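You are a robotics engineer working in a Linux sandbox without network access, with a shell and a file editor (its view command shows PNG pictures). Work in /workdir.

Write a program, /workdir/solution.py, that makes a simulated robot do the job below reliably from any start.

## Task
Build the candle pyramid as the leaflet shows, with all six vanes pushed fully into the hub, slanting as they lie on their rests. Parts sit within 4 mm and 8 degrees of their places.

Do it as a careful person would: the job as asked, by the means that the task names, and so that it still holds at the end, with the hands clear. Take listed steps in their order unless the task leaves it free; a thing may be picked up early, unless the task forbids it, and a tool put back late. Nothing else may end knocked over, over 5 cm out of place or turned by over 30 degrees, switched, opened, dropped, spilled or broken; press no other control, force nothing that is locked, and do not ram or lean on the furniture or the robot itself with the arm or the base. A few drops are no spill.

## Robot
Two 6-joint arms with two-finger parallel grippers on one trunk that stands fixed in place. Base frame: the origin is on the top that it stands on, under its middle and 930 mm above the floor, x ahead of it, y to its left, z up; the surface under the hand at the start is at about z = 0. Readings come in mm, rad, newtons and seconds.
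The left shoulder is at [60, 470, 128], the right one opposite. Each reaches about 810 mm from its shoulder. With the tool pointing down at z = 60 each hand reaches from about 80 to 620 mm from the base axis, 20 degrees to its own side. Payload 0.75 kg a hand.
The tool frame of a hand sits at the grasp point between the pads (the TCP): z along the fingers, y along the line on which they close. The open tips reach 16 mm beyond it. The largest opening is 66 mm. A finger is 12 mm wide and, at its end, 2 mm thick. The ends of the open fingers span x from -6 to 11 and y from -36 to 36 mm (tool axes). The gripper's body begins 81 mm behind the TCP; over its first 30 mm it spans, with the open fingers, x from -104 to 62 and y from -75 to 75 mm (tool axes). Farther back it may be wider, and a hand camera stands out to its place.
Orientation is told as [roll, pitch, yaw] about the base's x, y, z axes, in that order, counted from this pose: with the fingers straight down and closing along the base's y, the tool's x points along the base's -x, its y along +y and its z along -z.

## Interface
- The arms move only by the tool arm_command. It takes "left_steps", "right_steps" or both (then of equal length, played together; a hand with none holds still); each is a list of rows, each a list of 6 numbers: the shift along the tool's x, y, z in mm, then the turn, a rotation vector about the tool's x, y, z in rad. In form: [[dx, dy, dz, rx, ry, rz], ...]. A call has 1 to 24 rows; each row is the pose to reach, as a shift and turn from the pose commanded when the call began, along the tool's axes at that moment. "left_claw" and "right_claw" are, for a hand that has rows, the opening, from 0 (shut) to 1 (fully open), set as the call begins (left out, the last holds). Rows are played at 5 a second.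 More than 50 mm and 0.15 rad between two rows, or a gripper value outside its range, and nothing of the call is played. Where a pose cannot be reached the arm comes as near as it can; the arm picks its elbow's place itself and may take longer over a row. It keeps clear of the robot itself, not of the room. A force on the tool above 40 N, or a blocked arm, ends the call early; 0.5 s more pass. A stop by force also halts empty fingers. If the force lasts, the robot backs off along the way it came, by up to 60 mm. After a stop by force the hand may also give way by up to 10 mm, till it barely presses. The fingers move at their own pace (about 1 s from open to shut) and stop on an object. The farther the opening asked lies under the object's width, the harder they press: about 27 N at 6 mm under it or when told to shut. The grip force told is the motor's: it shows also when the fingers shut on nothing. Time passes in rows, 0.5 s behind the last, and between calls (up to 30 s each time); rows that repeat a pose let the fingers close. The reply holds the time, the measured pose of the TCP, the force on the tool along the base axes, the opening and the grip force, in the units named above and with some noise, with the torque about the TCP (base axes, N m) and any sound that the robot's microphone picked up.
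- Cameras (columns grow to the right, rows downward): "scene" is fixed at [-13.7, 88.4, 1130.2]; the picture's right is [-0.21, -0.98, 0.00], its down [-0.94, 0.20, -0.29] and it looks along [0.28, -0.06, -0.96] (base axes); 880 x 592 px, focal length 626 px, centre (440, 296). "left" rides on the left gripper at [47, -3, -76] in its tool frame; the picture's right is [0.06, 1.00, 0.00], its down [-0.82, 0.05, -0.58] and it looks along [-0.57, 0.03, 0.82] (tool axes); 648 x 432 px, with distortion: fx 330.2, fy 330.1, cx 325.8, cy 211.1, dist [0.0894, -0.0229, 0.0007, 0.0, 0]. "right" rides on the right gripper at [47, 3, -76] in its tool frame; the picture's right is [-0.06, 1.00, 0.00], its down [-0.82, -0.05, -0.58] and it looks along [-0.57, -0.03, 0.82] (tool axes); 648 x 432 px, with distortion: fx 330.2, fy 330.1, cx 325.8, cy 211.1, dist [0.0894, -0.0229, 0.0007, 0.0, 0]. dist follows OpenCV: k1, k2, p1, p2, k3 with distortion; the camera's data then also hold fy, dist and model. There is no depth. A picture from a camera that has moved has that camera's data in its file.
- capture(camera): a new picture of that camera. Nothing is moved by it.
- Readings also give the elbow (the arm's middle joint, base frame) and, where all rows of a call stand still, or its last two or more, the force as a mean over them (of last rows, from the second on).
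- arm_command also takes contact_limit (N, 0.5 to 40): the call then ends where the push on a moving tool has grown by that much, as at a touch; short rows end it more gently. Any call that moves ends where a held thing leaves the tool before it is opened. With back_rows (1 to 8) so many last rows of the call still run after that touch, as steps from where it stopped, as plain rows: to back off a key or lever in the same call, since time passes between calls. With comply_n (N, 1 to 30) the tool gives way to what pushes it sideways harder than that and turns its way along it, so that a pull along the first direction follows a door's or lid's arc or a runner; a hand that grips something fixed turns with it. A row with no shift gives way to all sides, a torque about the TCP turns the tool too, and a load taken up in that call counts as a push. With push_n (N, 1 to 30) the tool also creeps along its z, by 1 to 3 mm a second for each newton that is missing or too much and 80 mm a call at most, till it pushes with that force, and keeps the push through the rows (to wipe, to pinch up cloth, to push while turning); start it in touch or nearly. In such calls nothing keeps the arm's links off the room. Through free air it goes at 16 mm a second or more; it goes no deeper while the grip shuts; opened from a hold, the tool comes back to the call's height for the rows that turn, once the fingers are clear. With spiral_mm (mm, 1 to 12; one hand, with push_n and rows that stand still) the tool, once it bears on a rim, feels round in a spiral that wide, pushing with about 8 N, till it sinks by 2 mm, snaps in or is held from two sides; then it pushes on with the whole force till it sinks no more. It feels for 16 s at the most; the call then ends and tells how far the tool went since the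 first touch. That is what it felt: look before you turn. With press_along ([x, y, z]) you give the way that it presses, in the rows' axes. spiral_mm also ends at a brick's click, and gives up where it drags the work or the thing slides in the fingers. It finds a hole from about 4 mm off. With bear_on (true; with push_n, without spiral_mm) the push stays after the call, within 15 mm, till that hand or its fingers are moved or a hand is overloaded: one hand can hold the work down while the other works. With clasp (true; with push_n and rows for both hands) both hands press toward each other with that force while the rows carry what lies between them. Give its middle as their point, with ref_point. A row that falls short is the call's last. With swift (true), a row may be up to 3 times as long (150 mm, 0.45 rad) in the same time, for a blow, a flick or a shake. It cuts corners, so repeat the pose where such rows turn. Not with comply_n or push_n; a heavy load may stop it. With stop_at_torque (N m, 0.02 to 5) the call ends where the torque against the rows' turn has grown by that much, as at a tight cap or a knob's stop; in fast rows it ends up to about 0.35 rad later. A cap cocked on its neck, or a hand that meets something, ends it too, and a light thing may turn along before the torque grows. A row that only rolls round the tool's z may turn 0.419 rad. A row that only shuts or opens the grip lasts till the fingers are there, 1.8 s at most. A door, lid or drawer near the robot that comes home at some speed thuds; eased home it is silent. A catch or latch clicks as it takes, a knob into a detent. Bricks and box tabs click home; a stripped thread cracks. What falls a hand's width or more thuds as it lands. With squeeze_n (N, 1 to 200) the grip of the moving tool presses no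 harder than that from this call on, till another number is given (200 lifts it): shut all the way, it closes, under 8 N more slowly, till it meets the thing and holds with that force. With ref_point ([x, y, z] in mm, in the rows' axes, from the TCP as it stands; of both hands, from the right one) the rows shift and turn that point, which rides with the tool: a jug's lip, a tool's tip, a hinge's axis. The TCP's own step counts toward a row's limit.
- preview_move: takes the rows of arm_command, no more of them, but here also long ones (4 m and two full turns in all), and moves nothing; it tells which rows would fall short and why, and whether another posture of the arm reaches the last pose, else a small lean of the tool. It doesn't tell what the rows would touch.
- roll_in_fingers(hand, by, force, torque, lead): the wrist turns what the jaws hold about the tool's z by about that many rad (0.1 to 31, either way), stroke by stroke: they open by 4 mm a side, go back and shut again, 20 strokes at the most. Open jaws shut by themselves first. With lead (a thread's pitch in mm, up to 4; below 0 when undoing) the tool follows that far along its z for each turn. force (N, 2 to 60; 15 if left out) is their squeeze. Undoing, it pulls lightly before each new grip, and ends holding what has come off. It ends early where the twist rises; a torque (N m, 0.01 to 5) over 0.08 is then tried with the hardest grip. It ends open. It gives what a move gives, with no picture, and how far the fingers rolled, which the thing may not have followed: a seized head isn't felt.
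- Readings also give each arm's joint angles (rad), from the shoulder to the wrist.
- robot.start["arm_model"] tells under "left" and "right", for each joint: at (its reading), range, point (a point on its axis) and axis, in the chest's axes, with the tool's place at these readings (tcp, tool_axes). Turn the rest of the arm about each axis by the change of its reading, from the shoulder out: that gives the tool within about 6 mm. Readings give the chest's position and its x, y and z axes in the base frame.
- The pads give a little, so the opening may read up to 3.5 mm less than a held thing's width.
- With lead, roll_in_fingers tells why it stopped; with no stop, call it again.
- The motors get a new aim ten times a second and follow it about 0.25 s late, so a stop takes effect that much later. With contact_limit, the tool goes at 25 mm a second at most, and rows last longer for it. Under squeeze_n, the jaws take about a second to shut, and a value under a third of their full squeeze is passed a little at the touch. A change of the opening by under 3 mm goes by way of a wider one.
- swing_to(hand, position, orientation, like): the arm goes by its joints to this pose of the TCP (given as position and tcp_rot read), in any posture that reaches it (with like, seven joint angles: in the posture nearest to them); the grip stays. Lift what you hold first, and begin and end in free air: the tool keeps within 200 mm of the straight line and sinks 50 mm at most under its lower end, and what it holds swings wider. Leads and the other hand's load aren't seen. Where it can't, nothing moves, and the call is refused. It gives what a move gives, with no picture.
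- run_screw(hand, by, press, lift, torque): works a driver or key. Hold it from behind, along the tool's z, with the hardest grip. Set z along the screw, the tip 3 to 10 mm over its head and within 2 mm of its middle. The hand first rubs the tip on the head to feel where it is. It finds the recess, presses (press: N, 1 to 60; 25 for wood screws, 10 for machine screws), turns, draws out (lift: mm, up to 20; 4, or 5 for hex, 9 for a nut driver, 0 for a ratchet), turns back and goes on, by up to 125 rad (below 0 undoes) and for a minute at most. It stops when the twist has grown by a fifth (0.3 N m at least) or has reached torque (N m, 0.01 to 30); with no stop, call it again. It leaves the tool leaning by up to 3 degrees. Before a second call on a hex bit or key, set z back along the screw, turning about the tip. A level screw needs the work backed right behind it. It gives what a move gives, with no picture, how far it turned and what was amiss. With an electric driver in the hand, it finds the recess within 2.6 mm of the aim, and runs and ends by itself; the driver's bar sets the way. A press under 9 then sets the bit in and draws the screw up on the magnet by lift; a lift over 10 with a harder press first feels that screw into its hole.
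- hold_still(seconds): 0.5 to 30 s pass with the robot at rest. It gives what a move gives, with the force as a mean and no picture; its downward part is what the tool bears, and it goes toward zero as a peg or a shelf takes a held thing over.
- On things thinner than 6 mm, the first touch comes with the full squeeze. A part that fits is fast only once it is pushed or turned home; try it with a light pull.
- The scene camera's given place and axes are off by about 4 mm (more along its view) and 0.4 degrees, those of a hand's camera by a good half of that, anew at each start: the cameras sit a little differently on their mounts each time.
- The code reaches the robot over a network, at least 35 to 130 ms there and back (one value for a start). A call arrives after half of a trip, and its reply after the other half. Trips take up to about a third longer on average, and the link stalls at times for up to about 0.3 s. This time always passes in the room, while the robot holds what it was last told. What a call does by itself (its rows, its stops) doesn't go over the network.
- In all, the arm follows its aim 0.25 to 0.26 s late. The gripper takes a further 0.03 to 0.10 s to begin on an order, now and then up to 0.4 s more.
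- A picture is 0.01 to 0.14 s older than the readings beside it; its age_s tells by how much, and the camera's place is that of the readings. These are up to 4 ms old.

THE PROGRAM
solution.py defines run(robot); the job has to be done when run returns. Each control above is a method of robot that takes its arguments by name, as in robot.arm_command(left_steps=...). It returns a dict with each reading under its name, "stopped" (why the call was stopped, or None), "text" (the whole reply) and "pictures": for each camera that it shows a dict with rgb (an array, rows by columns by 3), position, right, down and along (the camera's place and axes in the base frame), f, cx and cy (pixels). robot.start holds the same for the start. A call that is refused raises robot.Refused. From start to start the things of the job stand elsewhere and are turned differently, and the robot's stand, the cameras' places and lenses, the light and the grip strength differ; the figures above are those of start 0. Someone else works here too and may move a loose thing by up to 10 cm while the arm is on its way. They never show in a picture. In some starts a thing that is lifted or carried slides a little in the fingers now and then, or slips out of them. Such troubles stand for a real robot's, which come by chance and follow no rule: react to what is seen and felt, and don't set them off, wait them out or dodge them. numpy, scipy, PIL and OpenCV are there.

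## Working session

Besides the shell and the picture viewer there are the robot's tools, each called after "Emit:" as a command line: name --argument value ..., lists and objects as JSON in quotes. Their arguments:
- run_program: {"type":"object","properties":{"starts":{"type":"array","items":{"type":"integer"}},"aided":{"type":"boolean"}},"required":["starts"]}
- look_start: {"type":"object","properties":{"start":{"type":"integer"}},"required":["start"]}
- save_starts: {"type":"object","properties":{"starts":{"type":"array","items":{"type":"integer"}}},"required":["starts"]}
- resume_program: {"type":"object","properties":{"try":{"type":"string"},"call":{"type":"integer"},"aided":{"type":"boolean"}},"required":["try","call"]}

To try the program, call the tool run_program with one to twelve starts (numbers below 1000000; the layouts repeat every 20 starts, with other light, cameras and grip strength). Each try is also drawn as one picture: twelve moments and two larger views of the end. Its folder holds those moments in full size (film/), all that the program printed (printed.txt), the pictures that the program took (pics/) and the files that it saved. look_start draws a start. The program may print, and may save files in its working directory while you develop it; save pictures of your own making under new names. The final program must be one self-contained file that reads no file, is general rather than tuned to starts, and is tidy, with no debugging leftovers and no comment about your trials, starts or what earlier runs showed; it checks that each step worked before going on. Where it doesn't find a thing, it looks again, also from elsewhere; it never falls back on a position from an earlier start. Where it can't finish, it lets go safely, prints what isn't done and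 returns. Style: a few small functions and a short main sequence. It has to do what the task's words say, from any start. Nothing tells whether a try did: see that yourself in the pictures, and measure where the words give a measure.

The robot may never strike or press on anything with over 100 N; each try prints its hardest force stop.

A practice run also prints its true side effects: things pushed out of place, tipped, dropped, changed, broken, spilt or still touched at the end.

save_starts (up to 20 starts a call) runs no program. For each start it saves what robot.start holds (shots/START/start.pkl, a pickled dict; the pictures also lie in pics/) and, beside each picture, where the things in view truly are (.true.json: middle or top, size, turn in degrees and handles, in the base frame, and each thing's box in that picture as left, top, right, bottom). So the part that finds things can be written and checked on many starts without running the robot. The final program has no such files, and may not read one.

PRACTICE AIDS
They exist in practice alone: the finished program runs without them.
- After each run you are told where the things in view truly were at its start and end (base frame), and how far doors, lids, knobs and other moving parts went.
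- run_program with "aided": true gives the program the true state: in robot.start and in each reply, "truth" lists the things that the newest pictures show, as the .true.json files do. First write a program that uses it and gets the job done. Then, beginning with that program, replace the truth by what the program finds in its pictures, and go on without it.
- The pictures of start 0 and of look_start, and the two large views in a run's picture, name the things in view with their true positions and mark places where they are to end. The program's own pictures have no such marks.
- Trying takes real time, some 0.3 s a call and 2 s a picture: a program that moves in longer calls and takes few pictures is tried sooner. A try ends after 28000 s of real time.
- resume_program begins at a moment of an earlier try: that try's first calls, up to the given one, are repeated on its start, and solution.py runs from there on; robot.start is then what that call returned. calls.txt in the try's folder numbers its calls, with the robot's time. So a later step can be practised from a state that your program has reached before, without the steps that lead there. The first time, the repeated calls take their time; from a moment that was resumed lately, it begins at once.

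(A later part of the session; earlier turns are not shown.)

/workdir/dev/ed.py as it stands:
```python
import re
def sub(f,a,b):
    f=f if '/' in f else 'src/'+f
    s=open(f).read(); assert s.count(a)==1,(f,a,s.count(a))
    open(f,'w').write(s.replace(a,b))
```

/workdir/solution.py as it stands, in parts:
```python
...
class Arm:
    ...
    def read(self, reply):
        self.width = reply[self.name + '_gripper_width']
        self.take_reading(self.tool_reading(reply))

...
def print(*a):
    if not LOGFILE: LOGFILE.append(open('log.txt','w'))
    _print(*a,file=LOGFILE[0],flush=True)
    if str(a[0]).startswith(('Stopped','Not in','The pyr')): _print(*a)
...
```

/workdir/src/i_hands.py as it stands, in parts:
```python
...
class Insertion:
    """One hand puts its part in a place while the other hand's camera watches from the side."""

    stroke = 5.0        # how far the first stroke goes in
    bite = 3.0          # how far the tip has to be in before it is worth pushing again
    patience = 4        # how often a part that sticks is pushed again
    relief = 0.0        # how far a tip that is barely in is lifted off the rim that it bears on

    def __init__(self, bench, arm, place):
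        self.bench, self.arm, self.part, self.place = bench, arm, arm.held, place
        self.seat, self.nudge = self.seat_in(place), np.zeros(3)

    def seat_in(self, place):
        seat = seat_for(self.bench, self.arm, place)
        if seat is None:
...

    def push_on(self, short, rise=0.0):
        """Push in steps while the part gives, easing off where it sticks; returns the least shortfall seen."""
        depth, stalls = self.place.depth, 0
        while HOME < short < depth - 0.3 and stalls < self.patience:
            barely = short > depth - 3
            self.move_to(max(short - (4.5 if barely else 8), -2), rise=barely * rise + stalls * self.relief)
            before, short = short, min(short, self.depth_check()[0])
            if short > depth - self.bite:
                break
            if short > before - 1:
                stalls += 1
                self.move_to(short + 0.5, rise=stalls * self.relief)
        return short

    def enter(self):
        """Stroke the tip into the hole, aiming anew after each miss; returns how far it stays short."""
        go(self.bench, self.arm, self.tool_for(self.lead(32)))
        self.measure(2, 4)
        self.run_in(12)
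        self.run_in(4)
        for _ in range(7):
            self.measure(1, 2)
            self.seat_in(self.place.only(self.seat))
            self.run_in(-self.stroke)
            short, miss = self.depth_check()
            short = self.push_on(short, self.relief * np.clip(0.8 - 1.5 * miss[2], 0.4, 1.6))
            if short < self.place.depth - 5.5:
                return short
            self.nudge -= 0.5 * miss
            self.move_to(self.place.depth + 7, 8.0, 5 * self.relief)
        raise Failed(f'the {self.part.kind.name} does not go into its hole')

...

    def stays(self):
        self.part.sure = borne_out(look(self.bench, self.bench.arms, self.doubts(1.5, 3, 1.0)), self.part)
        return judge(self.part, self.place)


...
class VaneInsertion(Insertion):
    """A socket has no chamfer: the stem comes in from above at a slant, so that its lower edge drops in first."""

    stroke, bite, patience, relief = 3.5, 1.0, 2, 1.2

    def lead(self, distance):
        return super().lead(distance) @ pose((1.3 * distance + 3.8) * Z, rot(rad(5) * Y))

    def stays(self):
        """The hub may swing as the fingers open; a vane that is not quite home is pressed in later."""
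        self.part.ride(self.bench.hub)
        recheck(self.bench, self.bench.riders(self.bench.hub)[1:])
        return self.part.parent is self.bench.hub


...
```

Emit:
run_program --starts '[219,200,201,202,203,204,205,206,208,209,210,211]'

```text
start 219: the program ran to its end; ended at 2002 s after 950 calls; force stops 0; side effects: none; picture: runs/036_start219/film.png
truly, at the start (base frame, mm): green turntable middle [132.0, 205.0, 84.0], turned 42.0 degrees; carol singer middle [111.0, 48.0, 10.0], turned 94.0 degrees; carol singer middle [416.0, -306.0, 42.0], turned -13.0 degrees; carol singer middle [316.0, -418.0, 30.0], turned -140.0 degrees; turned pillar middle [220.0, 335.0, 81.0], turned -90.0 degrees; turned pillar middle [280.0, 335.0, 81.0], turned -90.0 degrees; turned pillar middle [340.0, 335.0, 81.0], turned -90.0 degrees; turned pillar middle [400.0, 335.0, 81.0], turned -90.0 degrees; roof cross middle [422.0, 205.0, 18.0], turned -45.0 degrees; vane hub middle [452.0, -421.0, 20.0], turned -43.0 degrees; pyramid vane middle [209.0, -195.0, 30.0], turned -91.0 degrees; pyramid vane middle [209.0, -327.0, 30.0], turned -91.0 degrees; pyramid vane middle [279.0, -195.0, 30.0], turned -91.0 degrees; pyramid vane middle [279.0, -327.0, 30.0], turned -91.0 degrees; pyramid vane middle [349.0, -195.0, 30.0], turned -91.0 degrees; pyramid vane middle [349.0, -327.0, 30.0], turned -91.0 degrees
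truly, at the end (base frame, mm): green turntable middle [310.0, -10.0, 103.0], turned 115.0 degrees; carol singer middle [294.0, 25.0, 69.0], turned 53.0 degrees; carol singer middle [288.0, -41.0, 69.0], turned -58.0 degrees; carol singer middle [348.0, -13.0, 69.0], turned -164.0 degrees; turned pillar middle [370.0, -70.0, 87.0], turned -15.0 degrees; turned pillar middle [370.0, 50.0, 87.0], turned -75.0 degrees; turned pillar middle [250.0, -70.0, 87.0], turned 165.0 degrees; turned pillar middle [250.0, 50.0, 87.0], turned 179.0 degrees; roof cross middle [310.0, -9.0, 148.0], turned -135.0 degrees; vane hub middle [310.0, -9.0, 186.0], turned 175.0 degrees; pyramid vane middle [348.0, 41.0, 173.0], turned 53.0 degrees; pyramid vane middle [247.0, -2.0, 175.0], turned 173.0 degrees; pyramid vane middle [337.0, -67.0, 178.0], turned -65.0 degrees; pyramid vane middle [226.0, -197.0, 32.0], turned -71.0 degrees; pyramid vane middle [374.0, -16.0, 175.0], turned -6.0 degrees; pyramid vane middle [285.0, 49.0, 173.0], turned 113.0 degrees
Stopped: the vane step could not be finished
Not in place: 1 x vane

start 200: the program ran to its end; ended at 1192 s after 821 calls; force stops 0; side effects: none; picture: runs/036_start200/film.png
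truly, at the start (base frame, mm): green turntable middle [169.0, 142.0, 77.0], turned 110.0 degrees; carol singer middle [496.0, -117.0, 42.0], turned -167.0 degrees; carol singer middle [321.0, -465.0, 30.0], turned -101.0 degrees; carol singer middle [495.0, -404.0, 42.0], turned -89.0 degrees; turned pillar middle [270.0, 285.0, 81.0], turned -90.0 degrees; turned pillar middle [330.0, 285.0, 81.0], turned -90.0 degrees; turned pillar middle [390.0, 285.0, 81.0], turned -90.0 degrees; turned pillar middle [450.0, 285.0, 81.0], turned -90.0 degrees; roof cross middle [472.0, 155.0, 18.0], turned -45.0 degrees; vane hub middle [476.0, -463.0, 20.0], turned -11.0 degrees; pyramid vane middle [259.0, -245.0, 30.0], turned -91.0 degrees; pyramid vane middle [259.0, -377.0, 30.0], turned -91.0 degrees; pyramid vane middle [329.0, -245.0, 30.0], turned -91.0 degrees; pyramid vane middle [329.0, -377.0, 30.0], turned -91.0 degrees; pyramid vane middle [399.0, -245.0, 30.0], turned -91.0 degrees; pyramid vane middle [399.0, -377.0, 30.0], turned -91.0 degrees
truly, at the end (base frame, mm): green turntable middle [360.0, -60.0, 103.0], turned -144.0 degrees; carol singer middle [356.0, -22.0, 69.0], turned 170.0 degrees; carol singer middle [330.0, -82.0, 69.0], turned -9.0 degrees; turned pillar middle [420.0, 0.0, 87.0], turned 165.0 degrees; turned pillar middle [300.0, -120.0, 87.0], turned 151.0 degrees; turned pillar middle [300.0, 0.0, 87.0], turned -166.0 degrees; turned pillar middle [420.0, -120.0, 87.0], turned -61.0 degrees; roof cross middle [360.0, -59.0, 148.0], turned -135.0 degrees; vane hub middle [360.0, -59.0, 186.0], turned 169.0 degrees; pyramid vane middle [403.0, -12.0, 175.0], turned 48.0 degrees; pyramid vane middle [319.0, -107.0, 176.0], turned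 -130.0 degrees; pyramid vane middle [423.0, -71.0, 175.0], turned -10.0 degrees; pyramid vane middle [298.0, -46.0, 176.0], turned 168.0 degrees; pyramid vane middle [383.0, -119.0, 175.0], turned -69.0 degrees; pyramid vane middle [341.0, 1.0, 175.0], turned 108.0 degrees; spare bar lamp middle [178.0, 667.0, 11.0], turned -172.0 degrees
The pyramid is built.

start 201: the program ran to its end; ended at 1026 s after 748 calls; force stops 0; side effects: none; picture: runs/036_start201/film.png
truly, at the start (base frame, mm): green turntable middle [132.0, 232.0, 84.0], turned 13.0 degrees; carol singer middle [404.0, -155.0, 42.0], turned -1.0 degrees; carol singer middle [398.0, -212.0, 42.0], turned 38.0 degrees; carol singer middle [399.0, -354.0, 42.0], turned -170.0 degrees; turned pillar middle [280.0, 335.0, 81.0], turned -90.0 degrees; turned pillar middle [340.0, 335.0, 81.0], turned -90.0 degrees; turned pillar middle [400.0, 335.0, 81.0], turned -90.0 degrees; roof cross middle [422.0, 205.0, 18.0], turned -45.0 degrees; vane hub middle [443.0, -413.0, 20.0], turned 38.0 degrees; pyramid vane middle [209.0, -195.0, 30.0], turned -91.0 degrees; pyramid vane middle [209.0, -327.0, 30.0], turned -91.0 degrees; pyramid vane middle [279.0, -195.0, 30.0], turned -91.0 degrees; pyramid vane middle [279.0, -327.0, 30.0], turned -91.0 degrees; pyramid vane middle [349.0, -195.0, 30.0], turned -91.0 degrees; pyramid vane middle [349.0, -327.0, 30.0], turned -91.0 degrees; pyramid base middle [310.0, -10.0, 27.0], turned -90.0 degrees
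truly, at the end (base frame, mm): green turntable middle [310.0, -10.0, 103.0], turned 123.0 degrees; carol singer middle [293.0, -44.0, 69.0], turned 9.0 degrees; carol singer middle [348.0, -8.0, 69.0], turned 159.0 degrees; turned pillar middle [371.0, -70.0, 87.0], turned -16.0 degrees; turned pillar middle [371.0, 50.0, 87.0], turned -75.0 degrees; turned pillar middle [250.0, -70.0, 87.0], turned 166.0 degrees; turned pillar middle [250.0, 50.0, 87.0], turned 177.0 degrees; roof cross middle [311.0, -9.0, 148.0], turned -135.0 degrees; vane hub middle [311.0, -9.0, 186.0], turned 175.0 degrees; pyramid vane middle [348.0, 43.0, 174.0], turned 54.0 degrees; pyramid vane middle [276.0, -62.0, 176.0], turned -123.0 degrees; pyramid vane middle [374.0, -14.0, 175.0], turned -4.0 degrees; pyramid vane middle [247.0, -3.0, 176.0], turned 174.0 degrees; pyramid vane middle [339.0, -67.0, 176.0], turned -63.0 degrees; pyramid vane middle [285.0, 48.0, 175.0], turned 114.0 degrees; long cardboard box middle [340.0, -730.0, 100.0], turned -178.0 degrees
The pyramid is built.

start 202: the program ran to its end; ended at 1039 s after 711 calls; force stops 0; side effects: none; picture: runs/036_start202/film.png
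truly, at the start (base frame, mm): green turntable middle [119.0, 195.0, 79.0], turned 88.0 degrees; carol singer middle [447.0, -384.0, 10.0], turned -170.0 degrees; carol singer middle [163.0, -229.0, 42.0], turned 7.0 degrees; carol singer middle [407.0, -155.0, 42.0], turned 147.0 degrees; turned pillar middle [220.0, 385.0, 81.0], turned -90.0 degrees; turned pillar middle [280.0, 385.0, 81.0], turned -90.0 degrees; turned pillar middle [340.0, 385.0, 81.0], turned -90.0 degrees; turned pillar middle [400.0, 385.0, 81.0], turned -90.0 degrees; roof cross middle [422.0, 255.0, 18.0], turned -45.0 degrees; vane hub middle [125.0, -308.0, 20.0], turned -45.0 degrees; pyramid vane middle [209.0, -145.0, 30.0], turned -91.0 degrees; pyramid vane middle [209.0, -277.0, 30.0], turned -91.0 degrees; pyramid vane middle [279.0, -145.0, 30.0], turned -91.0 degrees; pyramid vane middle [279.0, -277.0, 30.0], turned -91.0 degrees; pyramid vane middle [349.0, -145.0, 30.0], turned -91.0 degrees; pyramid vane middle [349.0, -277.0, 30.0], turned -91.0 degrees
truly, at the end (base frame, mm): green turntable middle [310.0, 40.0, 103.0], turned 118.0 degrees; carol singer middle [290.0, 8.0, 69.0], turned -88.0 degrees; carol singer middle [348.0, 38.0, 69.0], turned -84.0 degrees; carol singer middle [292.0, 73.0, 69.0], turned -158.0 degrees; turned pillar middle [370.0, -20.0, 87.0], turned 0.0 degrees; turned pillar middle [370.0, 100.0, 87.0], turned -165.0 degrees; turned pillar middle [250.0, -20.0, 87.0], turned 165.0 degrees; turned pillar middle [250.0, 100.0, 87.0], turned 151.0 degrees; roof cross middle [310.0, 41.0, 148.0], turned -45.0 degrees; vane hub middle [310.0, 40.0, 186.0], turned 113.0 degrees; pyramid vane middle [349.0, 90.0, 175.0], turned 52.0 degrees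; pyramid vane middle [272.0, -11.0, 175.0], turned -126.0 degrees; pyramid vane middle [373.0, 32.0, 175.0], turned -7.0 degrees; pyramid vane middle [247.0, 49.0, 175.0], turned 171.0 degrees; pyramid vane middle [335.0, -18.0, 175.0], turned -67.0 degrees; pyramid vane middle [286.0, 99.0, 175.0], turned 111.0 degrees
The pyramid is built.

start 203: the program ran to its end; ended at 1774 s after 649 calls; force stops 0; side effects: none; picture: runs/036_start203/film.png
truly, at the start (base frame, mm): green turntable middle [115.0, 219.0, 79.0], turned 13.0 degrees; carol singer middle [146.0, 86.0, 30.0], turned 136.0 degrees; carol singer middle [386.0, -128.0, 22.0], turned 86.0 degrees; carol singer middle [444.0, -58.0, 42.0], turned 84.0 degrees; turned pillar middle [220.0, 385.0, 81.0], turned -90.0 degrees; turned pillar middle [280.0, 385.0, 81.0], turned -90.0 degrees; turned pillar middle [340.0, 385.0, 81.0], turned -90.0 degrees; turned pillar middle [400.0, 385.0, 81.0], turned -90.0 degrees; roof cross middle [422.0, 255.0, 18.0], turned -45.0 degrees; vane hub middle [447.0, -366.0, 20.0], turned 15.0 degrees; pyramid vane middle [209.0, -145.0, 30.0], turned -91.0 degrees; pyramid vane middle [209.0, -277.0, 30.0], turned -91.0 degrees; pyramid vane middle [279.0, -145.0, 30.0], turned -91.0 degrees; pyramid vane middle [279.0, -277.0, 30.0], turned -91.0 degrees; pyramid vane middle [349.0, -145.0, 30.0], turned -90.0 degrees; pyramid vane middle [349.0, -277.0, 30.0], turned -91.0 degrees
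truly, at the end (base frame, mm): green turntable middle [310.0, 40.0, 103.0], turned 120.0 degrees; carol singer middle [291.0, 72.0, 69.0], turned 166.0 degrees; carol singer middle [291.0, 7.0, 69.0], turned 1.0 degrees; carol singer middle [348.0, 40.0, 69.0], turned 101.0 degrees; turned pillar middle [370.0, -21.0, 87.0], turned -15.0 degrees; turned pillar middle [370.0, 100.0, 87.0], turned -90.0 degrees; turned pillar middle [250.0, -21.0, 87.0], turned 165.0 degrees; turned pillar middle [250.0, 100.0, 87.0], turned 165.0 degrees; roof cross middle [311.0, 40.0, 148.0], turned -135.0 degrees; vane hub middle [310.0, 39.0, 186.0], turned 119.0 degrees; pyramid vane middle [209.0, -145.0, 30.0], turned -91.0 degrees; pyramid vane middle [209.0, -277.0, 30.0], turned -91.0 degrees; pyramid vane middle [278.0, -15.0, 173.0], turned -121.0 degrees; pyramid vane middle [279.0, -277.0, 30.0], turned -91.0 degrees; pyramid vane middle [299.0, -18.0, 49.0], turned -126.0 degrees; pyramid vane middle [349.0, -277.0, 30.0], turned -91.0 degrees
Stopped: the vane step could not be finished
Not in place: 5 x vane

start 204: the program ran to its end; ended at 1110 s after 787 calls; force stops 0; side effects: none; picture: runs/036_start204/film.png
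truly, at the start (base frame, mm): green turntable middle [144.0, 244.0, 84.0], turned 168.0 degrees; carol singer middle [132.0, -100.0, 30.0], turned 87.0 degrees; carol singer middle [310.0, -385.0, 30.0], turned -52.0 degrees; carol singer middle [444.0, -58.0, 42.0], turned -96.0 degrees; turned pillar middle [280.0, 385.0, 81.0], turned -90.0 degrees; turned pillar middle [340.0, 385.0, 81.0], turned -90.0 degrees; turned pillar middle [400.0, 385.0, 81.0], turned -90.0 degrees; roof cross middle [422.0, 255.0, 18.0], turned -45.0 degrees; vane hub middle [442.0, -345.0, 29.0], turned 123.0 degrees; pyramid vane middle [209.0, -145.0, 30.0], turned -91.0 degrees; pyramid vane middle [209.0, -277.0, 30.0], turned -91.0 degrees; pyramid vane middle [279.0, -145.0, 30.0], turned -91.0 degrees; pyramid vane middle [279.0, -277.0, 30.0], turned -91.0 degrees; pyramid vane middle [349.0, -145.0, 30.0], turned -91.0 degrees; pyramid vane middle [349.0, -277.0, 30.0], turned -91.0 degrees; pyramid base middle [310.0, 40.0, 27.0], turned -90.0 degrees
truly, at the end (base frame, mm): green turntable middle [310.0, 40.0, 103.0], turned -115.0 degrees; carol singer middle [295.0, 6.0, 69.0], turned -76.0 degrees; carol singer middle [348.0, 44.0, 69.0], turned -77.0 degrees; turned pillar middle [370.0, -20.0, 87.0], turned -1.0 degrees; turned pillar middle [371.0, 100.0, 87.0], turned -88.0 degrees; turned pillar middle [250.0, -20.0, 87.0], turned 165.0 degrees; turned pillar middle [250.0, 100.0, 87.0], turned 165.0 degrees; roof cross middle [311.0, 41.0, 148.0], turned -135.0 degrees; vane hub middle [311.0, 41.0, 186.0], turned -67.0 degrees; pyramid vane middle [349.0, 92.0, 174.0], turned 53.0 degrees; pyramid vane middle [273.0, -11.0, 177.0], turned -126.0 degrees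; pyramid vane middle [374.0, 33.0, 175.0], turned -6.0 degrees; pyramid vane middle [248.0, 51.0, 175.0], turned 171.0 degrees; pyramid vane middle [336.0, -17.0, 177.0], turned -66.0 degrees; pyramid vane middle [288.0, 100.0, 174.0], turned 111.0 degrees; long cardboard box middle [340.0, -680.0, 100.0], turned -178.0 degrees
The pyramid is built.

start 205: the program ran to its end; ended at 1330 s after 932 calls; force stops 0; side effects: none; picture: runs/036_start205/film.png
truly, at the start (base frame, mm): green turntable middle [111.0, 144.0, 77.0], turned 3.0 degrees; carol singer middle [337.0, -364.0, 30.0], turned -115.0 degrees; carol singer middle [401.0, -191.0, 42.0], turned 87.0 degrees; carol singer middle [445.0, -292.0, 42.0], turned 88.0 degrees; turned pillar middle [220.0, 385.0, 81.0], turned -90.0 degrees; turned pillar middle [280.0, 385.0, 81.0], turned -90.0 degrees; turned pillar middle [340.0, 385.0, 81.0], turned -90.0 degrees; turned pillar middle [400.0, 385.0, 81.0], turned -90.0 degrees; roof cross middle [422.0, 255.0, 18.0], turned -45.0 degrees; vane hub middle [431.0, -375.0, 20.0], turned 76.0 degrees; pyramid vane middle [209.0, -145.0, 30.0], turned -91.0 degrees; pyramid vane middle [209.0, -277.0, 30.0], turned -91.0 degrees; pyramid vane middle [279.0, -145.0, 30.0], turned -91.0 degrees; pyramid vane middle [279.0, -277.0, 30.0], turned -91.0 degrees; pyramid vane middle [349.0, -145.0, 30.0], turned -91.0 degrees; pyramid vane middle [349.0, -277.0, 30.0], turned -91.0 degrees
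truly, at the end (base frame, mm): green turntable middle [307.0, 45.0, 103.0], turned 116.0 degrees; carol singer middle [345.0, 42.0, 69.0], turned -149.0 degrees; carol singer middle [291.0, 79.0, 69.0], turned 144.0 degrees; carol singer middle [286.0, 13.0, 69.0], turned 154.0 degrees; turned pillar middle [368.0, -17.0, 87.0], turned -18.0 degrees; turned pillar middle [375.0, 96.0, 88.0], turned -108.0 degrees; turned pillar middle [245.0, -13.0, 87.0], turned 164.0 degrees; turned pillar middle [257.0, 113.0, 88.0], turned 162.0 degrees; roof cross middle [307.0, 45.0, 149.0], turned -59.0 degrees; vane hub middle [307.0, 45.0, 186.0], turned -122.0 degrees; pyramid vane middle [372.0, 44.0, 175.0], turned 0.0 degrees; pyramid vane middle [244.0, 49.0, 175.0], turned 176.0 degrees; pyramid vane middle [337.0, -12.0, 175.0], turned -62.0 degrees; pyramid vane middle [279.0, 102.0, 175.0], turned 116.0 degrees; pyramid vane middle [274.0, -10.0, 175.0], turned -121.0 degrees; pyramid vane middle [340.0, 100.0, 175.0], turned 60.0 degrees
The pyramid is built.

start 206: the program ran to its end; ended at 1080 s after 740 calls; force stops 0; side effects: none; picture: runs/036_start206/film.png
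truly, at the start (base frame, mm): green turntable middle [146.0, 93.0, 77.0], turned 134.0 degrees; carol singer middle [501.0, 28.0, 42.0], turned 123.0 degrees; carol singer middle [457.0, -153.0, 42.0], turned 80.0 degrees; carol singer middle [229.0, -78.0, 42.0], turned -88.0 degrees; turned pillar middle [330.0, 335.0, 81.0], turned -90.0 degrees; turned pillar middle [390.0, 335.0, 81.0], turned -90.0 degrees; turned pillar middle [450.0, 335.0, 81.0], turned -90.0 degrees; roof cross middle [472.0, 205.0, 18.0], turned -45.0 degrees; pyramid vane middle [259.0, -195.0, 30.0], turned -91.0 degrees; pyramid vane middle [259.0, -327.0, 30.0], turned -91.0 degrees; pyramid vane middle [329.0, -195.0, 30.0], turned -91.0 degrees; pyramid vane middle [329.0, -327.0, 30.0], turned -91.0 degrees; pyramid vane middle [399.0, -195.0, 30.0], turned -91.0 degrees; pyramid vane middle [399.0, -327.0, 30.0], turned -91.0 degrees; pyramid base middle [360.0, -10.0, 27.0], turned -90.0 degrees; pyramid parts board middle [390.0, -10.0, 18.0], turned -90.0 degrees
truly, at the end (base frame, mm): green turntable middle [361.0, -9.0, 103.0], turned 109.0 degrees; carol singer middle [348.0, 26.0, 69.0], turned 81.0 degrees; carol singer middle [336.0, -38.0, 69.0], turned 112.0 degrees; carol singer middle [398.0, -17.0, 69.0], turned -143.0 degrees; turned pillar middle [421.0, -70.0, 87.0], turned -29.0 degrees; turned pillar middle [421.0, 50.0, 87.0], turned -60.0 degrees; turned pillar middle [300.0, -70.0, 87.0], turned 165.0 degrees; turned pillar middle [300.0, 51.0, 87.0], turned -164.0 degrees; roof cross middle [361.0, -9.0, 148.0], turned -45.0 degrees; vane hub middle [361.0, -9.0, 186.0], turned 175.0 degrees; pyramid vane middle [399.0, 42.0, 175.0], turned 53.0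 degrees; pyramid vane middle [325.0, -61.0, 176.0], turned -125.0 degrees; pyramid vane middle [424.0, -16.0, 175.0], turned -7.0 degrees; pyramid vane middle [298.0, -2.0, 176.0], turned 173.0 degrees; pyramid vane middle [388.0, -67.0, 175.0], turned -65.0 degrees; pyramid vane middle [336.0, 49.0, 175.0], turned 113.0 degrees
The pyramid is built.

start 208: the program ran to its end; ended at 1970 s after 653 calls; force stops 0; side effects: none; picture: runs/036_start208/film.png
truly, at the start (base frame, mm): green turntable middle [136.0, 279.0, 77.0], turned 134.0 degrees; carol singer middle [414.0, -161.0, 42.0], turned 109.0 degrees; carol singer middle [115.0, -278.0, 10.0], turned 92.0 degrees; carol singer middle [383.0, -212.0, 22.0], turned 90.0 degrees; turned pillar middle [220.0, 385.0, 81.0], turned -90.0 degrees; turned pillar middle [280.0, 385.0, 81.0], turned -90.0 degrees; turned pillar middle [340.0, 385.0, 81.0], turned -90.0 degrees; turned pillar middle [400.0, 385.0, 81.0], turned -90.0 degrees; roof cross middle [422.0, 255.0, 18.0], turned -45.0 degrees; vane hub middle [454.0, -351.0, 27.0], turned -165.0 degrees; pyramid vane middle [209.0, -145.0, 30.0], turned -91.0 degrees; pyramid vane middle [209.0, -277.0, 30.0], turned -91.0 degrees; pyramid vane middle [279.0, -145.0, 30.0], turned -91.0 degrees; pyramid vane middle [279.0, -277.0, 30.0], turned -91.0 degrees; pyramid vane middle [349.0, -145.0, 30.0], turned -91.0 degrees; pyramid vane middle [349.0, -277.0, 30.0], turned -91.0 degrees
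truly, at the end (base frame, mm): green turntable middle [310.0, 40.0, 103.0], turned -126.0 degrees; carol singer middle [294.0, 74.0, 69.0], turned 179.0 degrees; carol singer middle [288.0, 9.0, 69.0], turned -71.0 degrees; carol singer middle [348.0, 36.0, 69.0], turned 36.0 degrees; turned pillar middle [370.0, -20.0, 87.0], turned 0.0 degrees; turned pillar middle [370.0, 100.0, 87.0], turned -165.0 degrees; turned pillar middle [250.0, -20.0, 87.0], turned 165.0 degrees; turned pillar middle [250.0, 100.0, 87.0], turned 165.0 degrees; roof cross middle [310.0, 40.0, 148.0], turned -135.0 degrees; vane hub middle [309.0, 40.0, 186.0], turned -179.0 degrees; pyramid vane middle [277.0, -80.0, 22.0], turned -165.0 degrees; pyramid vane middle [209.0, -277.0, 30.0], turned -91.0 degrees; pyramid vane middle [247.0, 40.0, 172.0], turned 180.0 degrees; pyramid vane middle [279.0, -277.0, 30.0], turned -91.0 degrees; pyramid vane middle [278.0, 94.0, 173.0], turned 120.0 degrees; pyramid vane middle [349.0, -277.0, 30.0], turned -91.0 degrees
Stopped: the vane step could not be finished
Not in place: 4 x vane

start 209: the program ran to its end; ended at 1082 s after 750 calls; force stops 0; side effects: none; picture: runs/036_start209/film.png
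truly, at the start (base frame, mm): green turntable middle [196.0, 208.0, 79.0], turned -111.0 degrees; carol singer middle [505.0, -24.0, 42.0], turned -140.0 degrees; carol singer middle [213.0, -272.0, 42.0], turned -26.0 degrees; carol singer middle [490.0, -260.0, 45.0], turned -90.0 degrees; turned pillar middle [270.0, 335.0, 81.0], turned -90.0 degrees; turned pillar middle [330.0, 335.0, 81.0], turned -90.0 degrees; turned pillar middle [390.0, 335.0, 81.0], turned -90.0 degrees; turned pillar middle [450.0, 335.0, 81.0], turned -90.0 degrees; roof cross middle [472.0, 205.0, 18.0], turned -45.0 degrees; vane hub middle [189.0, -356.0, 26.0], turned 59.0 degrees; pyramid vane middle [259.0, -195.0, 30.0], turned -91.0 degrees; pyramid vane middle [259.0, -327.0, 30.0], turned -91.0 degrees; pyramid vane middle [329.0, -195.0, 30.0], turned -91.0 degrees; pyramid vane middle [329.0, -327.0, 30.0], turned -91.0 degrees; pyramid vane middle [399.0, -195.0, 30.0], turned -91.0 degrees; pyramid vane middle [399.0, -327.0, 30.0], turned -91.0 degrees
truly, at the end (base frame, mm): green turntable middle [359.0, -11.0, 103.0], turned -21.0 degrees; carol singer middle [395.0, -25.0, 69.0], turned -114.0 degrees; carol singer middle [354.0, 27.0, 69.0], turned 59.0 degrees; carol singer middle [330.0, -35.0, 69.0], turned -18.0 degrees; turned pillar middle [419.0, 49.0, 87.0], turned -46.0 degrees; turned pillar middle [419.0, -71.0, 87.0], turned -46.0 degrees; turned pillar middle [299.0, -71.0, 87.0], turned 165.0 degrees; turned pillar middle [299.0, 49.0, 87.0], turned -165.0 degrees; roof cross middle [359.0, -11.0, 148.0], turned -135.0 degrees; vane hub middle [359.0, -11.0, 186.0], turned -9.0 degrees; pyramid vane middle [422.0, -21.0, 175.0], turned -9.0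 degrees; pyramid vane middle [297.0, 1.0, 176.0], turned 169.0 degrees; pyramid vane middle [383.0, -69.0, 175.0], turned -68.0 degrees; pyramid vane middle [338.0, 49.0, 175.0], turned 109.0 degrees; pyramid vane middle [319.0, -59.0, 176.0], turned -130.0 degrees; pyramid vane middle [401.0, 39.0, 175.0], turned 49.0 degrees
The pyramid is built.

start 210: the program ran to its end; ended at 1269 s after 780 calls; force stops 0; side effects: none; picture: runs/036_start210/film.png
truly, at the start (base frame, mm): green turntable middle [204.0, 236.0, 84.0], turned -90.0 degrees; carol singer middle [160.0, -168.0, 30.0], turned -38.0 degrees; carol singer middle [492.0, -427.0, 10.0], turned 0.0 degrees; carol singer middle [164.0, -377.0, 10.0], turned 92.0 degrees; turned pillar middle [270.0, 335.0, 81.0], turned -90.0 degrees; turned pillar middle [330.0, 335.0, 81.0], turned -90.0 degrees; turned pillar middle [390.0, 335.0, 81.0], turned -90.0 degrees; turned pillar middle [450.0, 335.0, 81.0], turned -90.0 degrees; roof cross middle [472.0, 205.0, 18.0], turned -45.0 degrees; vane hub middle [490.0, -335.0, 32.0], turned -90.0 degrees; pyramid vane middle [259.0, -195.0, 30.0], turned -91.0 degrees; pyramid vane middle [259.0, -327.0, 30.0], turned -91.0 degrees; pyramid vane middle [329.0, -195.0, 30.0], turned -91.0 degrees; pyramid vane middle [329.0, -327.0, 30.0], turned -91.0 degrees; pyramid vane middle [399.0, -195.0, 30.0], turned -91.0 degrees; pyramid vane middle [399.0, -327.0, 30.0], turned -91.0 degrees
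truly, at the end (base frame, mm): green turntable middle [360.0, -10.0, 103.0], turned -16.0 degrees; carol singer middle [351.0, 27.0, 69.0], turned 23.0 degrees; carol singer middle [333.0, -37.0, 69.0], turned 169.0 degrees; carol singer middle [397.0, -20.0, 69.0], turned 8.0 degrees; turned pillar middle [420.0, -70.0, 87.0], turned -1.0 degrees; turned pillar middle [420.0, 50.0, 87.0], turned -59.0 degrees; turned pillar middle [300.0, -70.0, 87.0], turned 164.0 degrees; turned pillar middle [300.0, 50.0, 87.0], turned -165.0 degrees; roof cross middle [360.0, -9.0, 148.0], turned -135.0 degrees; vane hub middle [360.0, -10.0, 186.0], turned 50.0 degrees; pyramid vane middle [402.0, 38.0, 175.0], turned 49.0 degrees; pyramid vane middle [318.0, -58.0, 175.0], turned -132.0 degrees; pyramid vane middle [423.0, -21.0, 175.0], turned -10.0 degrees; pyramid vane middle [298.0, 2.0, 175.0], turned 169.0 degrees; pyramid vane middle [384.0, -69.0, 175.0], turned -68.0 degrees; pyramid vane middle [340.0, 50.0, 175.0], turned 109.0 degrees
The pyramid is built.

start 211: the program ran to its end; ended at 1872 s after 780 calls; force stops 0; side effects: none; picture: runs/036_start211/film.png
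truly, at the start (base frame, mm): green turntable middle [145.0, 249.0, 84.0], turned 124.0 degrees; carol singer middle [440.0, -90.0, 45.0], turned -90.0 degrees; carol singer middle [452.0, -43.0, 42.0], turned 15.0 degrees; turned pillar middle [220.0, 385.0, 81.0], turned -90.0 degrees; turned pillar middle [280.0, 385.0, 81.0], turned -90.0 degrees; turned pillar middle [340.0, 385.0, 81.0], turned -90.0 degrees; turned pillar middle [400.0, 385.0, 81.0], turned -90.0 degrees; roof cross middle [422.0, 255.0, 18.0], turned -45.0 degrees; vane hub middle [127.0, -323.0, 20.0], turned -170.0 degrees; pyramid vane middle [209.0, -145.0, 30.0], turned -91.0 degrees; pyramid vane middle [209.0, -277.0, 30.0], turned -91.0 degrees; pyramid vane middle [279.0, -145.0, 30.0], turned -91.0 degrees; pyramid vane middle [279.0, -277.0, 30.0], turned -91.0 degrees; pyramid vane middle [349.0, -145.0, 30.0], turned -91.0 degrees; pyramid vane middle [349.0, -277.0, 30.0], turned -91.0 degrees; pyramid base middle [310.0, 40.0, 27.0], turned -90.0 degrees
truly, at the end (base frame, mm): green turntable middle [310.0, 41.0, 103.0], turned -122.0 degrees; carol singer middle [348.0, 40.0, 69.0], turned -75.0 degrees; carol singer middle [292.0, 74.0, 69.0], turned 27.0 degrees; turned pillar middle [370.0, -20.0, 87.0], turned -1.0 degrees; turned pillar middle [370.0, 100.0, 87.0], turned -90.0 degrees; turned pillar middle [250.0, -20.0, 87.0], turned 165.0 degrees; turned pillar middle [250.0, 100.0, 87.0], turned -180.0 degrees; roof cross middle [310.0, 40.0, 148.0], turned -45.0 degrees; vane hub middle [310.0, 41.0, 186.0], turned 119.0 degrees; pyramid vane middle [186.0, -68.0, 17.0], turned 51.0 degrees; pyramid vane middle [278.0, -15.0, 176.0], turned -120.0 degrees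; pyramid vane middle [280.0, 97.0, 173.0], turned 118.0 degrees; pyramid vane middle [247.0, 43.0, 173.0], turned 178.0 degrees; pyramid vane middle [342.0, 96.0, 175.0], turned 60.0 degrees; pyramid vane middle [257.0, 6.0, 45.0], turned -44.0 degrees; long cardboard box middle [340.0, -680.0, 100.0], turned -178.0 degrees
Stopped: the vane step could not be finished
Not in place: 2 x vane
```

```bash
cd /workdir; cp bak/solution_clean_035.py solution.py; for s in 219 200 201 202 203 204 205 206 208 209 210 211; do echo "## $s"; W=200 sh dev/ev.sh 036_start$s | grep -E "^(van|pre)" | grep -E "LETGO|RETREAT|WENT" | sed -E 's/ r(az|lean)\S+//; s/^(van[0-9]+) c[0-9]+ t[0-9]+:.*<swing (LETGO|RETREAT|WENT)/\1 \2/' | cut -c1-95; done
```

```text
## 219
van10 LETGO in 2.4> F15.3 <the vane is not home in its seat>
van11 LETGO in 3.3> F12.1
van12 LETGO in 3.2> T0.9 T0.3 F12.1
van13 LETGO in 2.2> T0.6 T1.0 T0.3 F11.4
van14 LETGO in 2.5> !813 ['heard: thud'] T-0.4 T0.5 T0.4 T0.3 F13.9 <the vane is not home in it
van15 LETGO in 2.2> !862 ['heard: thud'] T0.2 T0.8 T1.7 T0.6 F9.8 <the vane is not home in its 
## 200
van10 LETGO in 2.4> F11.4
van11 LETGO in 3.8> T1.0 F10.4
van12 LETGO in 3.4> T1.1 T0.5 F10.4
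van13 LETGO in 2.5> T0.1 T1.9 T0.6 F11.2
van14 LETGO in 3.1> T1.3 T0.3 T0.5 T0.4 F10.7
van15 RETREAT from 3.8 now 1.5> 12.7 12.5 5.4 -0.1 T1.0 T0.8 T1.3 T0.5 T0.9 T0.2 T0.6 T1.6 T0.3
## 201
van10 LETGO in 4.1> F11.1
van11 LETGO in 2.4> T0.8 F10.9
van13 LETGO in 3.1> T0.1 T0.4 T1.1 F11.0
van14 LETGO in 2.2> T0.4 T-0.3 T1.2 T0.4 F11.9
van15 WENT in 5.7> T1.0 T0.5 T1.5 T0.1 T0.5 F8.7
## 202
van10 LETGO in 4.7> F9.0
van11 LETGO in 2.5> T0.2 F11.7
van13 LETGO in 3.1> T-0.1 T0.6 T0.8 F11.0
van14 LETGO in 2.9> T0.3 T0.3 T0.1 T0.8 F11.8
van15 RETREAT from 2.8 now -inf> > 10.5 4.4 2.1 1.4 0.2 T0.2 T1.0 T0.8 T0.5 T0.8 T0.6 T-1.0 T0.
## 203
van10 LETGO in 3.0> F14.9 <the vane is not home in its seat>
van11 LETGO in 2.3> !487 ['heard: thud'] F10.1 <the vane is not home in its seat>
## 204
van10 LETGO in 4.6> F8.9
van11 LETGO in 3.0> T0.4 F10.0
van12 LETGO in 3.9> !517 ['heard: thud'] T0.2 T0.5 F13.6 <the vane is not home in its seat>
van13 LETGO in 2.5> T0.2 T0.3 T0.4 F10.1
van14 LETGO in 3.8> T0.5 T0.9 T0.3 T0.6 F11.4
van15 RETREAT from 5.1 now 3.3> 14.0 14.1 8.8! T0.5 T1.6 T0.9 T0.6 T0.7 F7.0 <the vane is not h
## 205
van10 LETGO in 2.6> !474 ['heard: thud'] F15.5 <the vane is not home in its s
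van11 LETGO in 2.4> T0.6 F12.3
van12 LETGO in 3.2> T0.6 T0.7 F10.7
van13 LETGO in 3.0> T0.1 T0.7 T0.5 F10.8
van15 RETREAT from 4.6 now -inf> > 12.5 10.8 8.2 3.0 1.4 0.7 T0.7 T0.7 F2.4 T0.7 T1.3 F2.3
## 206
van10 LETGO in 2.3> !400 ['heard: thud'] F14.6 <the vane is not home in its seat>
van11 LETGO in 4.3> T0.3 F9.5
van12 LETGO in 2.7> F3.2 T0.6 F10.6
van13 LETGO in 3.7> T0.5 F3.4 T0.3 F9.7
van14 LETGO in 2.9> T0.2 T0.9 T0.5 T0.3 F10.3
van15 RETREAT from 3.3 now -6.8> > 9.7 1.2 -0.3 T1.0 T1.3 T0.6 T0.1 T0.5 T0.2 T0.3 T0.7 T0.1 T0
## 208
van10 LETGO in 2.4> !401 ['heard: thud'] F12.1 <the vane is not home in its seat>
van11 LETGO in 4.2> T0.5 F10.5
van12 LETGO in 3.7> !580 ['heard: thud'] T0.3 T0.4 F12.8 <the vane is not home in its seat>
## 209
van10 LETGO in 3.8> !408 ['heard: thud'] F15.4 <the vane is not home in its seat>
van11 LETGO in 2.7> F10.2
van12 LETGO in 2.4> T0.5 F10.4
van13 LETGO in 4.1> T0.3 T0.4 F10.8
van14 LETGO in 3.0> T0.6 T0.6 T1.3 F10.4
van15 LETGO in 3.6> T0.5 T1.1 T1.2 T0.4 F9.9
## 210
van10 LETGO in 3.5> F10.3
van11 LETGO in 3.1> T0.6 F10.1
van12 LETGO in 2.8> T1.0 T0.7 F10.0
van13 LETGO in 3.1> T1.1 T0.6 T0.5 F10.1
van14 LETGO in 4.8> T0.7 T1.5 T0.8 T0.6 F9.9
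van15 WENT in 5.6> T0.8 T1.7 T0.8 T1.1 T0.6 F7.4
## 211
van10 LETGO in 2.2> F12.2
van11 LETGO in 3.6> T0.9 F11.4
van12 LETGO in 3.3> !506 ['heard: thud'] T0.9 T0.5 F18.9 <the vane is not home in its seat>
van13 LETGO in 4.1> T0.4 T0.5 F7.6 <the vane is not home in its seat>
van14 LETGO in 2.9> !647 ['heard: thud'] T0.6 T0.3 F12.7 <the vane is not home in its seat>
van15 LETGO in 3.8> T-0.1 T0.3 T0.4 F11.4
```

```bash
cd /workdir; W=230 sh dev/ev.sh 036_start205 | tail -32; grep -h "RETREAT" runs/036_*/log.txt
```

```text
tur0 c35 t51: <holes tur -18.4> laz154/lean22/dn g5.0 > 6.6 0.3 T0.2
sin2 c65 t99: raz-14/lean24/dn g18.5 > 4.6 0.1 T0.3
sin3 c97 t142: raz135/lean36/dn g18.3 > 2.8 0.2 T0.1
sin4 c130 t189: raz-46/lean35/dn g18.5 > 3.3 0.6 T0.4 T0.4 T0.3 T0.4
pil5 c166 t240: laz-150/lean35/dn g18.1 > 5.7 -0.1 T0.0
pil6 c193 t283: laz-105/lean35/dn g18.3 > 6.4 0.1 T0.3
pil7 c220 t320: laz75/lean35/dn g18.1 > 6.6 0.1 T0.1
pil8 c248 t362: laz15/lean25/dn g18.1 > 6.2 0.0 T0.4 T0.3 T0.2 T0.2 T0.2
cro9 c279 t404: laz-45/lean15/dn g24.9 !287 stopped in row 3 (left hand): the held thing left the tool; the command <the right arm was stopped: stopped in row 3 (left >
cro9 c288 t419: <the cross left the fingers>
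cro9 c293 t431: laz-135/lean30/dn <the fingers were held back on their way to the cro>
cro9 c311 t471: laz-135/lean15/dn g25.1 > 32.3 24.4 16.7 9.9 3.5 2.0 2.3 2.6 3.0 3.7 T-0.0
hub1 c370 t534: raz-118/lean35/dn g14.2 > 11.2 2.6 -0.2 T-0.3
van10 c403 t585: raz90/lean20/dn g6.7 <swing slid [ 3. -0.  7.] [-0. 27.  1.]> <no way to put the vane in as it is held>
van10 c420 t615: <staging aside> raz2/lean18/dn <staging 17 cpu3.1> raz63/lean17/up g7.1 raz85/lean22/dn g6.9 > 11.7 11.2 <swing LETGO in 2.6> !474 ['heard: thud'] F15.5 <the vane is not home in its seat>
van10 c480 t702: raz-4/lean18/up <staging 23 cpu12.2> raz-4/lean18/up g6.9 <swing lifted 129> raz-29/lean18/dn g6.8 <swing slid [ 2.  0. -0.] [25. -4. -3.]> > 18.8 > 16.4 > 17.7! > 13.7! > 13.5! > 13.6! > 12.2 9.4 7.1 1.3 -1.2 T0.
rot10 c584 t871: T0.4 g0.0 T0.3 <swing left 1>
van11 c597 t893: raz90/lean20/dn g6.8 > 12.0 11.4 <swing LETGO in 2.4> T0.6 F12.3
pre11 c624 t928: T0.3 F12.1 g0.1 T0.3 T-0.0
rot11 c637 t946: T0.5 T0.3 g0.0 T0.6 T0.7 <swing left 0>
van12 c650 t968: raz90/lean20/dn g6.8 > 11.7 10.6 <swing LETGO in 3.2> T0.6 T0.7 F10.7
pre12 c677 t1003: T0.5 T0.3 F10.6 g0.0 T0.4 T0.4 T-0.2
rot12 c690 t1020: T0.7 T0.5 T0.3 g0.0 T-0.3 T0.7 T0.5 <swing left 0>
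van13 c703 t1043: raz90/lean20/dn g7.0 > 12.2 10.8 <swing LETGO in 3.0> T0.1 T0.7 T0.5 F10.8
pre13 c730 t1078: T0.1 T0.5 T0.2 F10.6 g0.0 T-0.1 T0.5 T0.2 F2.8 <a vane is not fully in after a push>
pre13 c743 t1095: T-0.2 T0.3 T0.3 F2.1 g0.4 T-0.5 T0.3 T0.2 T-0.0
rot13 c756 t1112: T0.5 T0.6 T0.0 T0.2 g0.0 <swing base [-1.4  2.   0. ] tilt0.0 yaw-0.1> T0.7 T-0.2 T1.2 T0.6 <swing left -17>
van14 c770 t1134: raz90/lean20/dn g6.4 > 13.4 14.1 13.6 12.8 12.7 12.2 11.9 9.9 3.4 0.5 T1.1 T0.9 T1.5 T0.6 T0.1
rot14 c822 t1186: T0.2 T0.6 T1.3 T0.3 T0.5 g0.0 T0.9 T0.5 T1.5 T0.3 T1.0 <swing left -1>
van15 c835 t1212: raz90/lean20/dn g6.8 > 12.5 13.1 11.9 9.4 9.2 21.0! <swing RETREAT from 4.6 now -inf> > 12.5 10.8 8.2 3.0 1.4 0.7 T0.7 T0.7 F2.4 T0.7 T1.3 F2.3
pre15 c900 t1275: T1.4 T0.7 F2.4 T0.5 T0.9 F2.2 g0.0 T0.7 T0.7 F2.1 T0.7 T1.1 T-0.1
rot15 c913 t1293: T0.9 T1.0 T1.3 T0.8 T0.9 T0.1 g0.2 T0.6 T1.1 T0.9 T0.4 T1.9 T0.6 <swing left 1> T0.5 T0.7 T1.1 T0.8 T1.0 T0.4 <The pyramid is built.>
swing RETREAT from 3.8 now 1.5
swing RETREAT from 2.8 now -inf
swing RETREAT from 5.1 now 3.3
swing RETREAT from 4.6 now -inf
swing RETREAT from 3.3 now -6.8
```

```bash
cd /workdir; cp -r src bak/src_n_final035; python3 - <<'E'
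exec(open('dev/ed.py').read())
sub('i_hands.py', """    patience = 4        # how often a part that sticks is pushed again
""", """    foothold = 5.5      # how far it has to be in for the part to be left there
    patience = 4        # how often a part that sticks is pushed again
""")
sub('i_hands.py', "if short < self.place.depth - 5.5:", "if short < self.place.depth - self.foothold:")
sub('i_hands.py', "stroke, bite, patience, relief = 3.5, 1.0, 2, 1.2", "stroke, bite, foothold, patience, relief = 3.5, 1.0, 3.0, 2, 1.2")
sub('i_hands.py', """    def stays(self):
        \"\"\"The hub may swing""", """    def push_on(self, short, rise=0.0):
        \"\"\"A stem that sticks a little way in is pushed again, level: drawn out, it would take the rotor along.\"\"\"
        short = super().push_on(short, rise)
        return super().push_on(short) if 2 < self.place.depth - short < 5.5 else short

    def stays(self):
        \"\"\"The hub may swing""")
E
cat src/*.py > solution.py; python3 -m py_compile solution.py && diff bak/solution_clean_035.py solution.py; awk 'length>120' solution.py | wc -l; grep -n "open(\|pickle\|imwrite" solution.py; python3 -c "
import solution as s, numpy as np, types
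class P: depth=13.8
for seq,start in (([12.3,11.0,10.2,9.9,4,0.2],12.8),([8,2,0.3],12.0),([],np.inf),([13.4],13.3),([11.5]*9,11.6)):
    v=s.VaneInsertion.__new__(s.VaneInsertion); v.place=P(); it=iter(seq); mv=[]
    v.move_to=lambda short,pace=3,rise=0: mv.append((round(short,1),round(rise,1)))
    v.depth_check=lambda:(next(it),0)
    print(v.push_on(start,1.0),mv)
"
```

```text
1875a1876
>     foothold = 5.5      # how far it has to be in for the part to be left there
1967c1968
<             if short < self.place.depth - 5.5:
---
>             if short < self.place.depth - self.foothold:
2006c2007
<     stroke, bite, patience, relief = 3.5, 1.0, 2, 1.2
---
>     stroke, bite, foothold, patience, relief = 3.5, 1.0, 3.0, 2, 1.2
2009a2011,2015
> 
>     def push_on(self, short, rise=0.0):
>         """A stem that sticks a little way in is pushed again, level: drawn out, it would take the rotor along."""
>         short = super().push_on(short, rise)
>         return super().push_on(short) if 2 < self.place.depth - short < 5.5 else short
0
0.2 [(8.3, 1.0), (12.8, 1.2), (7.8, 2.2), (6.5, 2.2), (10.7, 2.4), (2.2, 0.0), (10.4, 1.2), (1.9, 1.2), (-2, 1.2)]
0.3 [(7.5, 1.0), (0, 0.0), (-2, 0.0)]
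inf []
13.3 [(8.8, 1.0)]
11.5 [(7.1, 1.0), (12.0, 1.2), (7.0, 2.2), (12.0, 2.4), (7.0, 0.0), (12.0, 1.2), (7.0, 1.2), (12.0, 2.4)]
```

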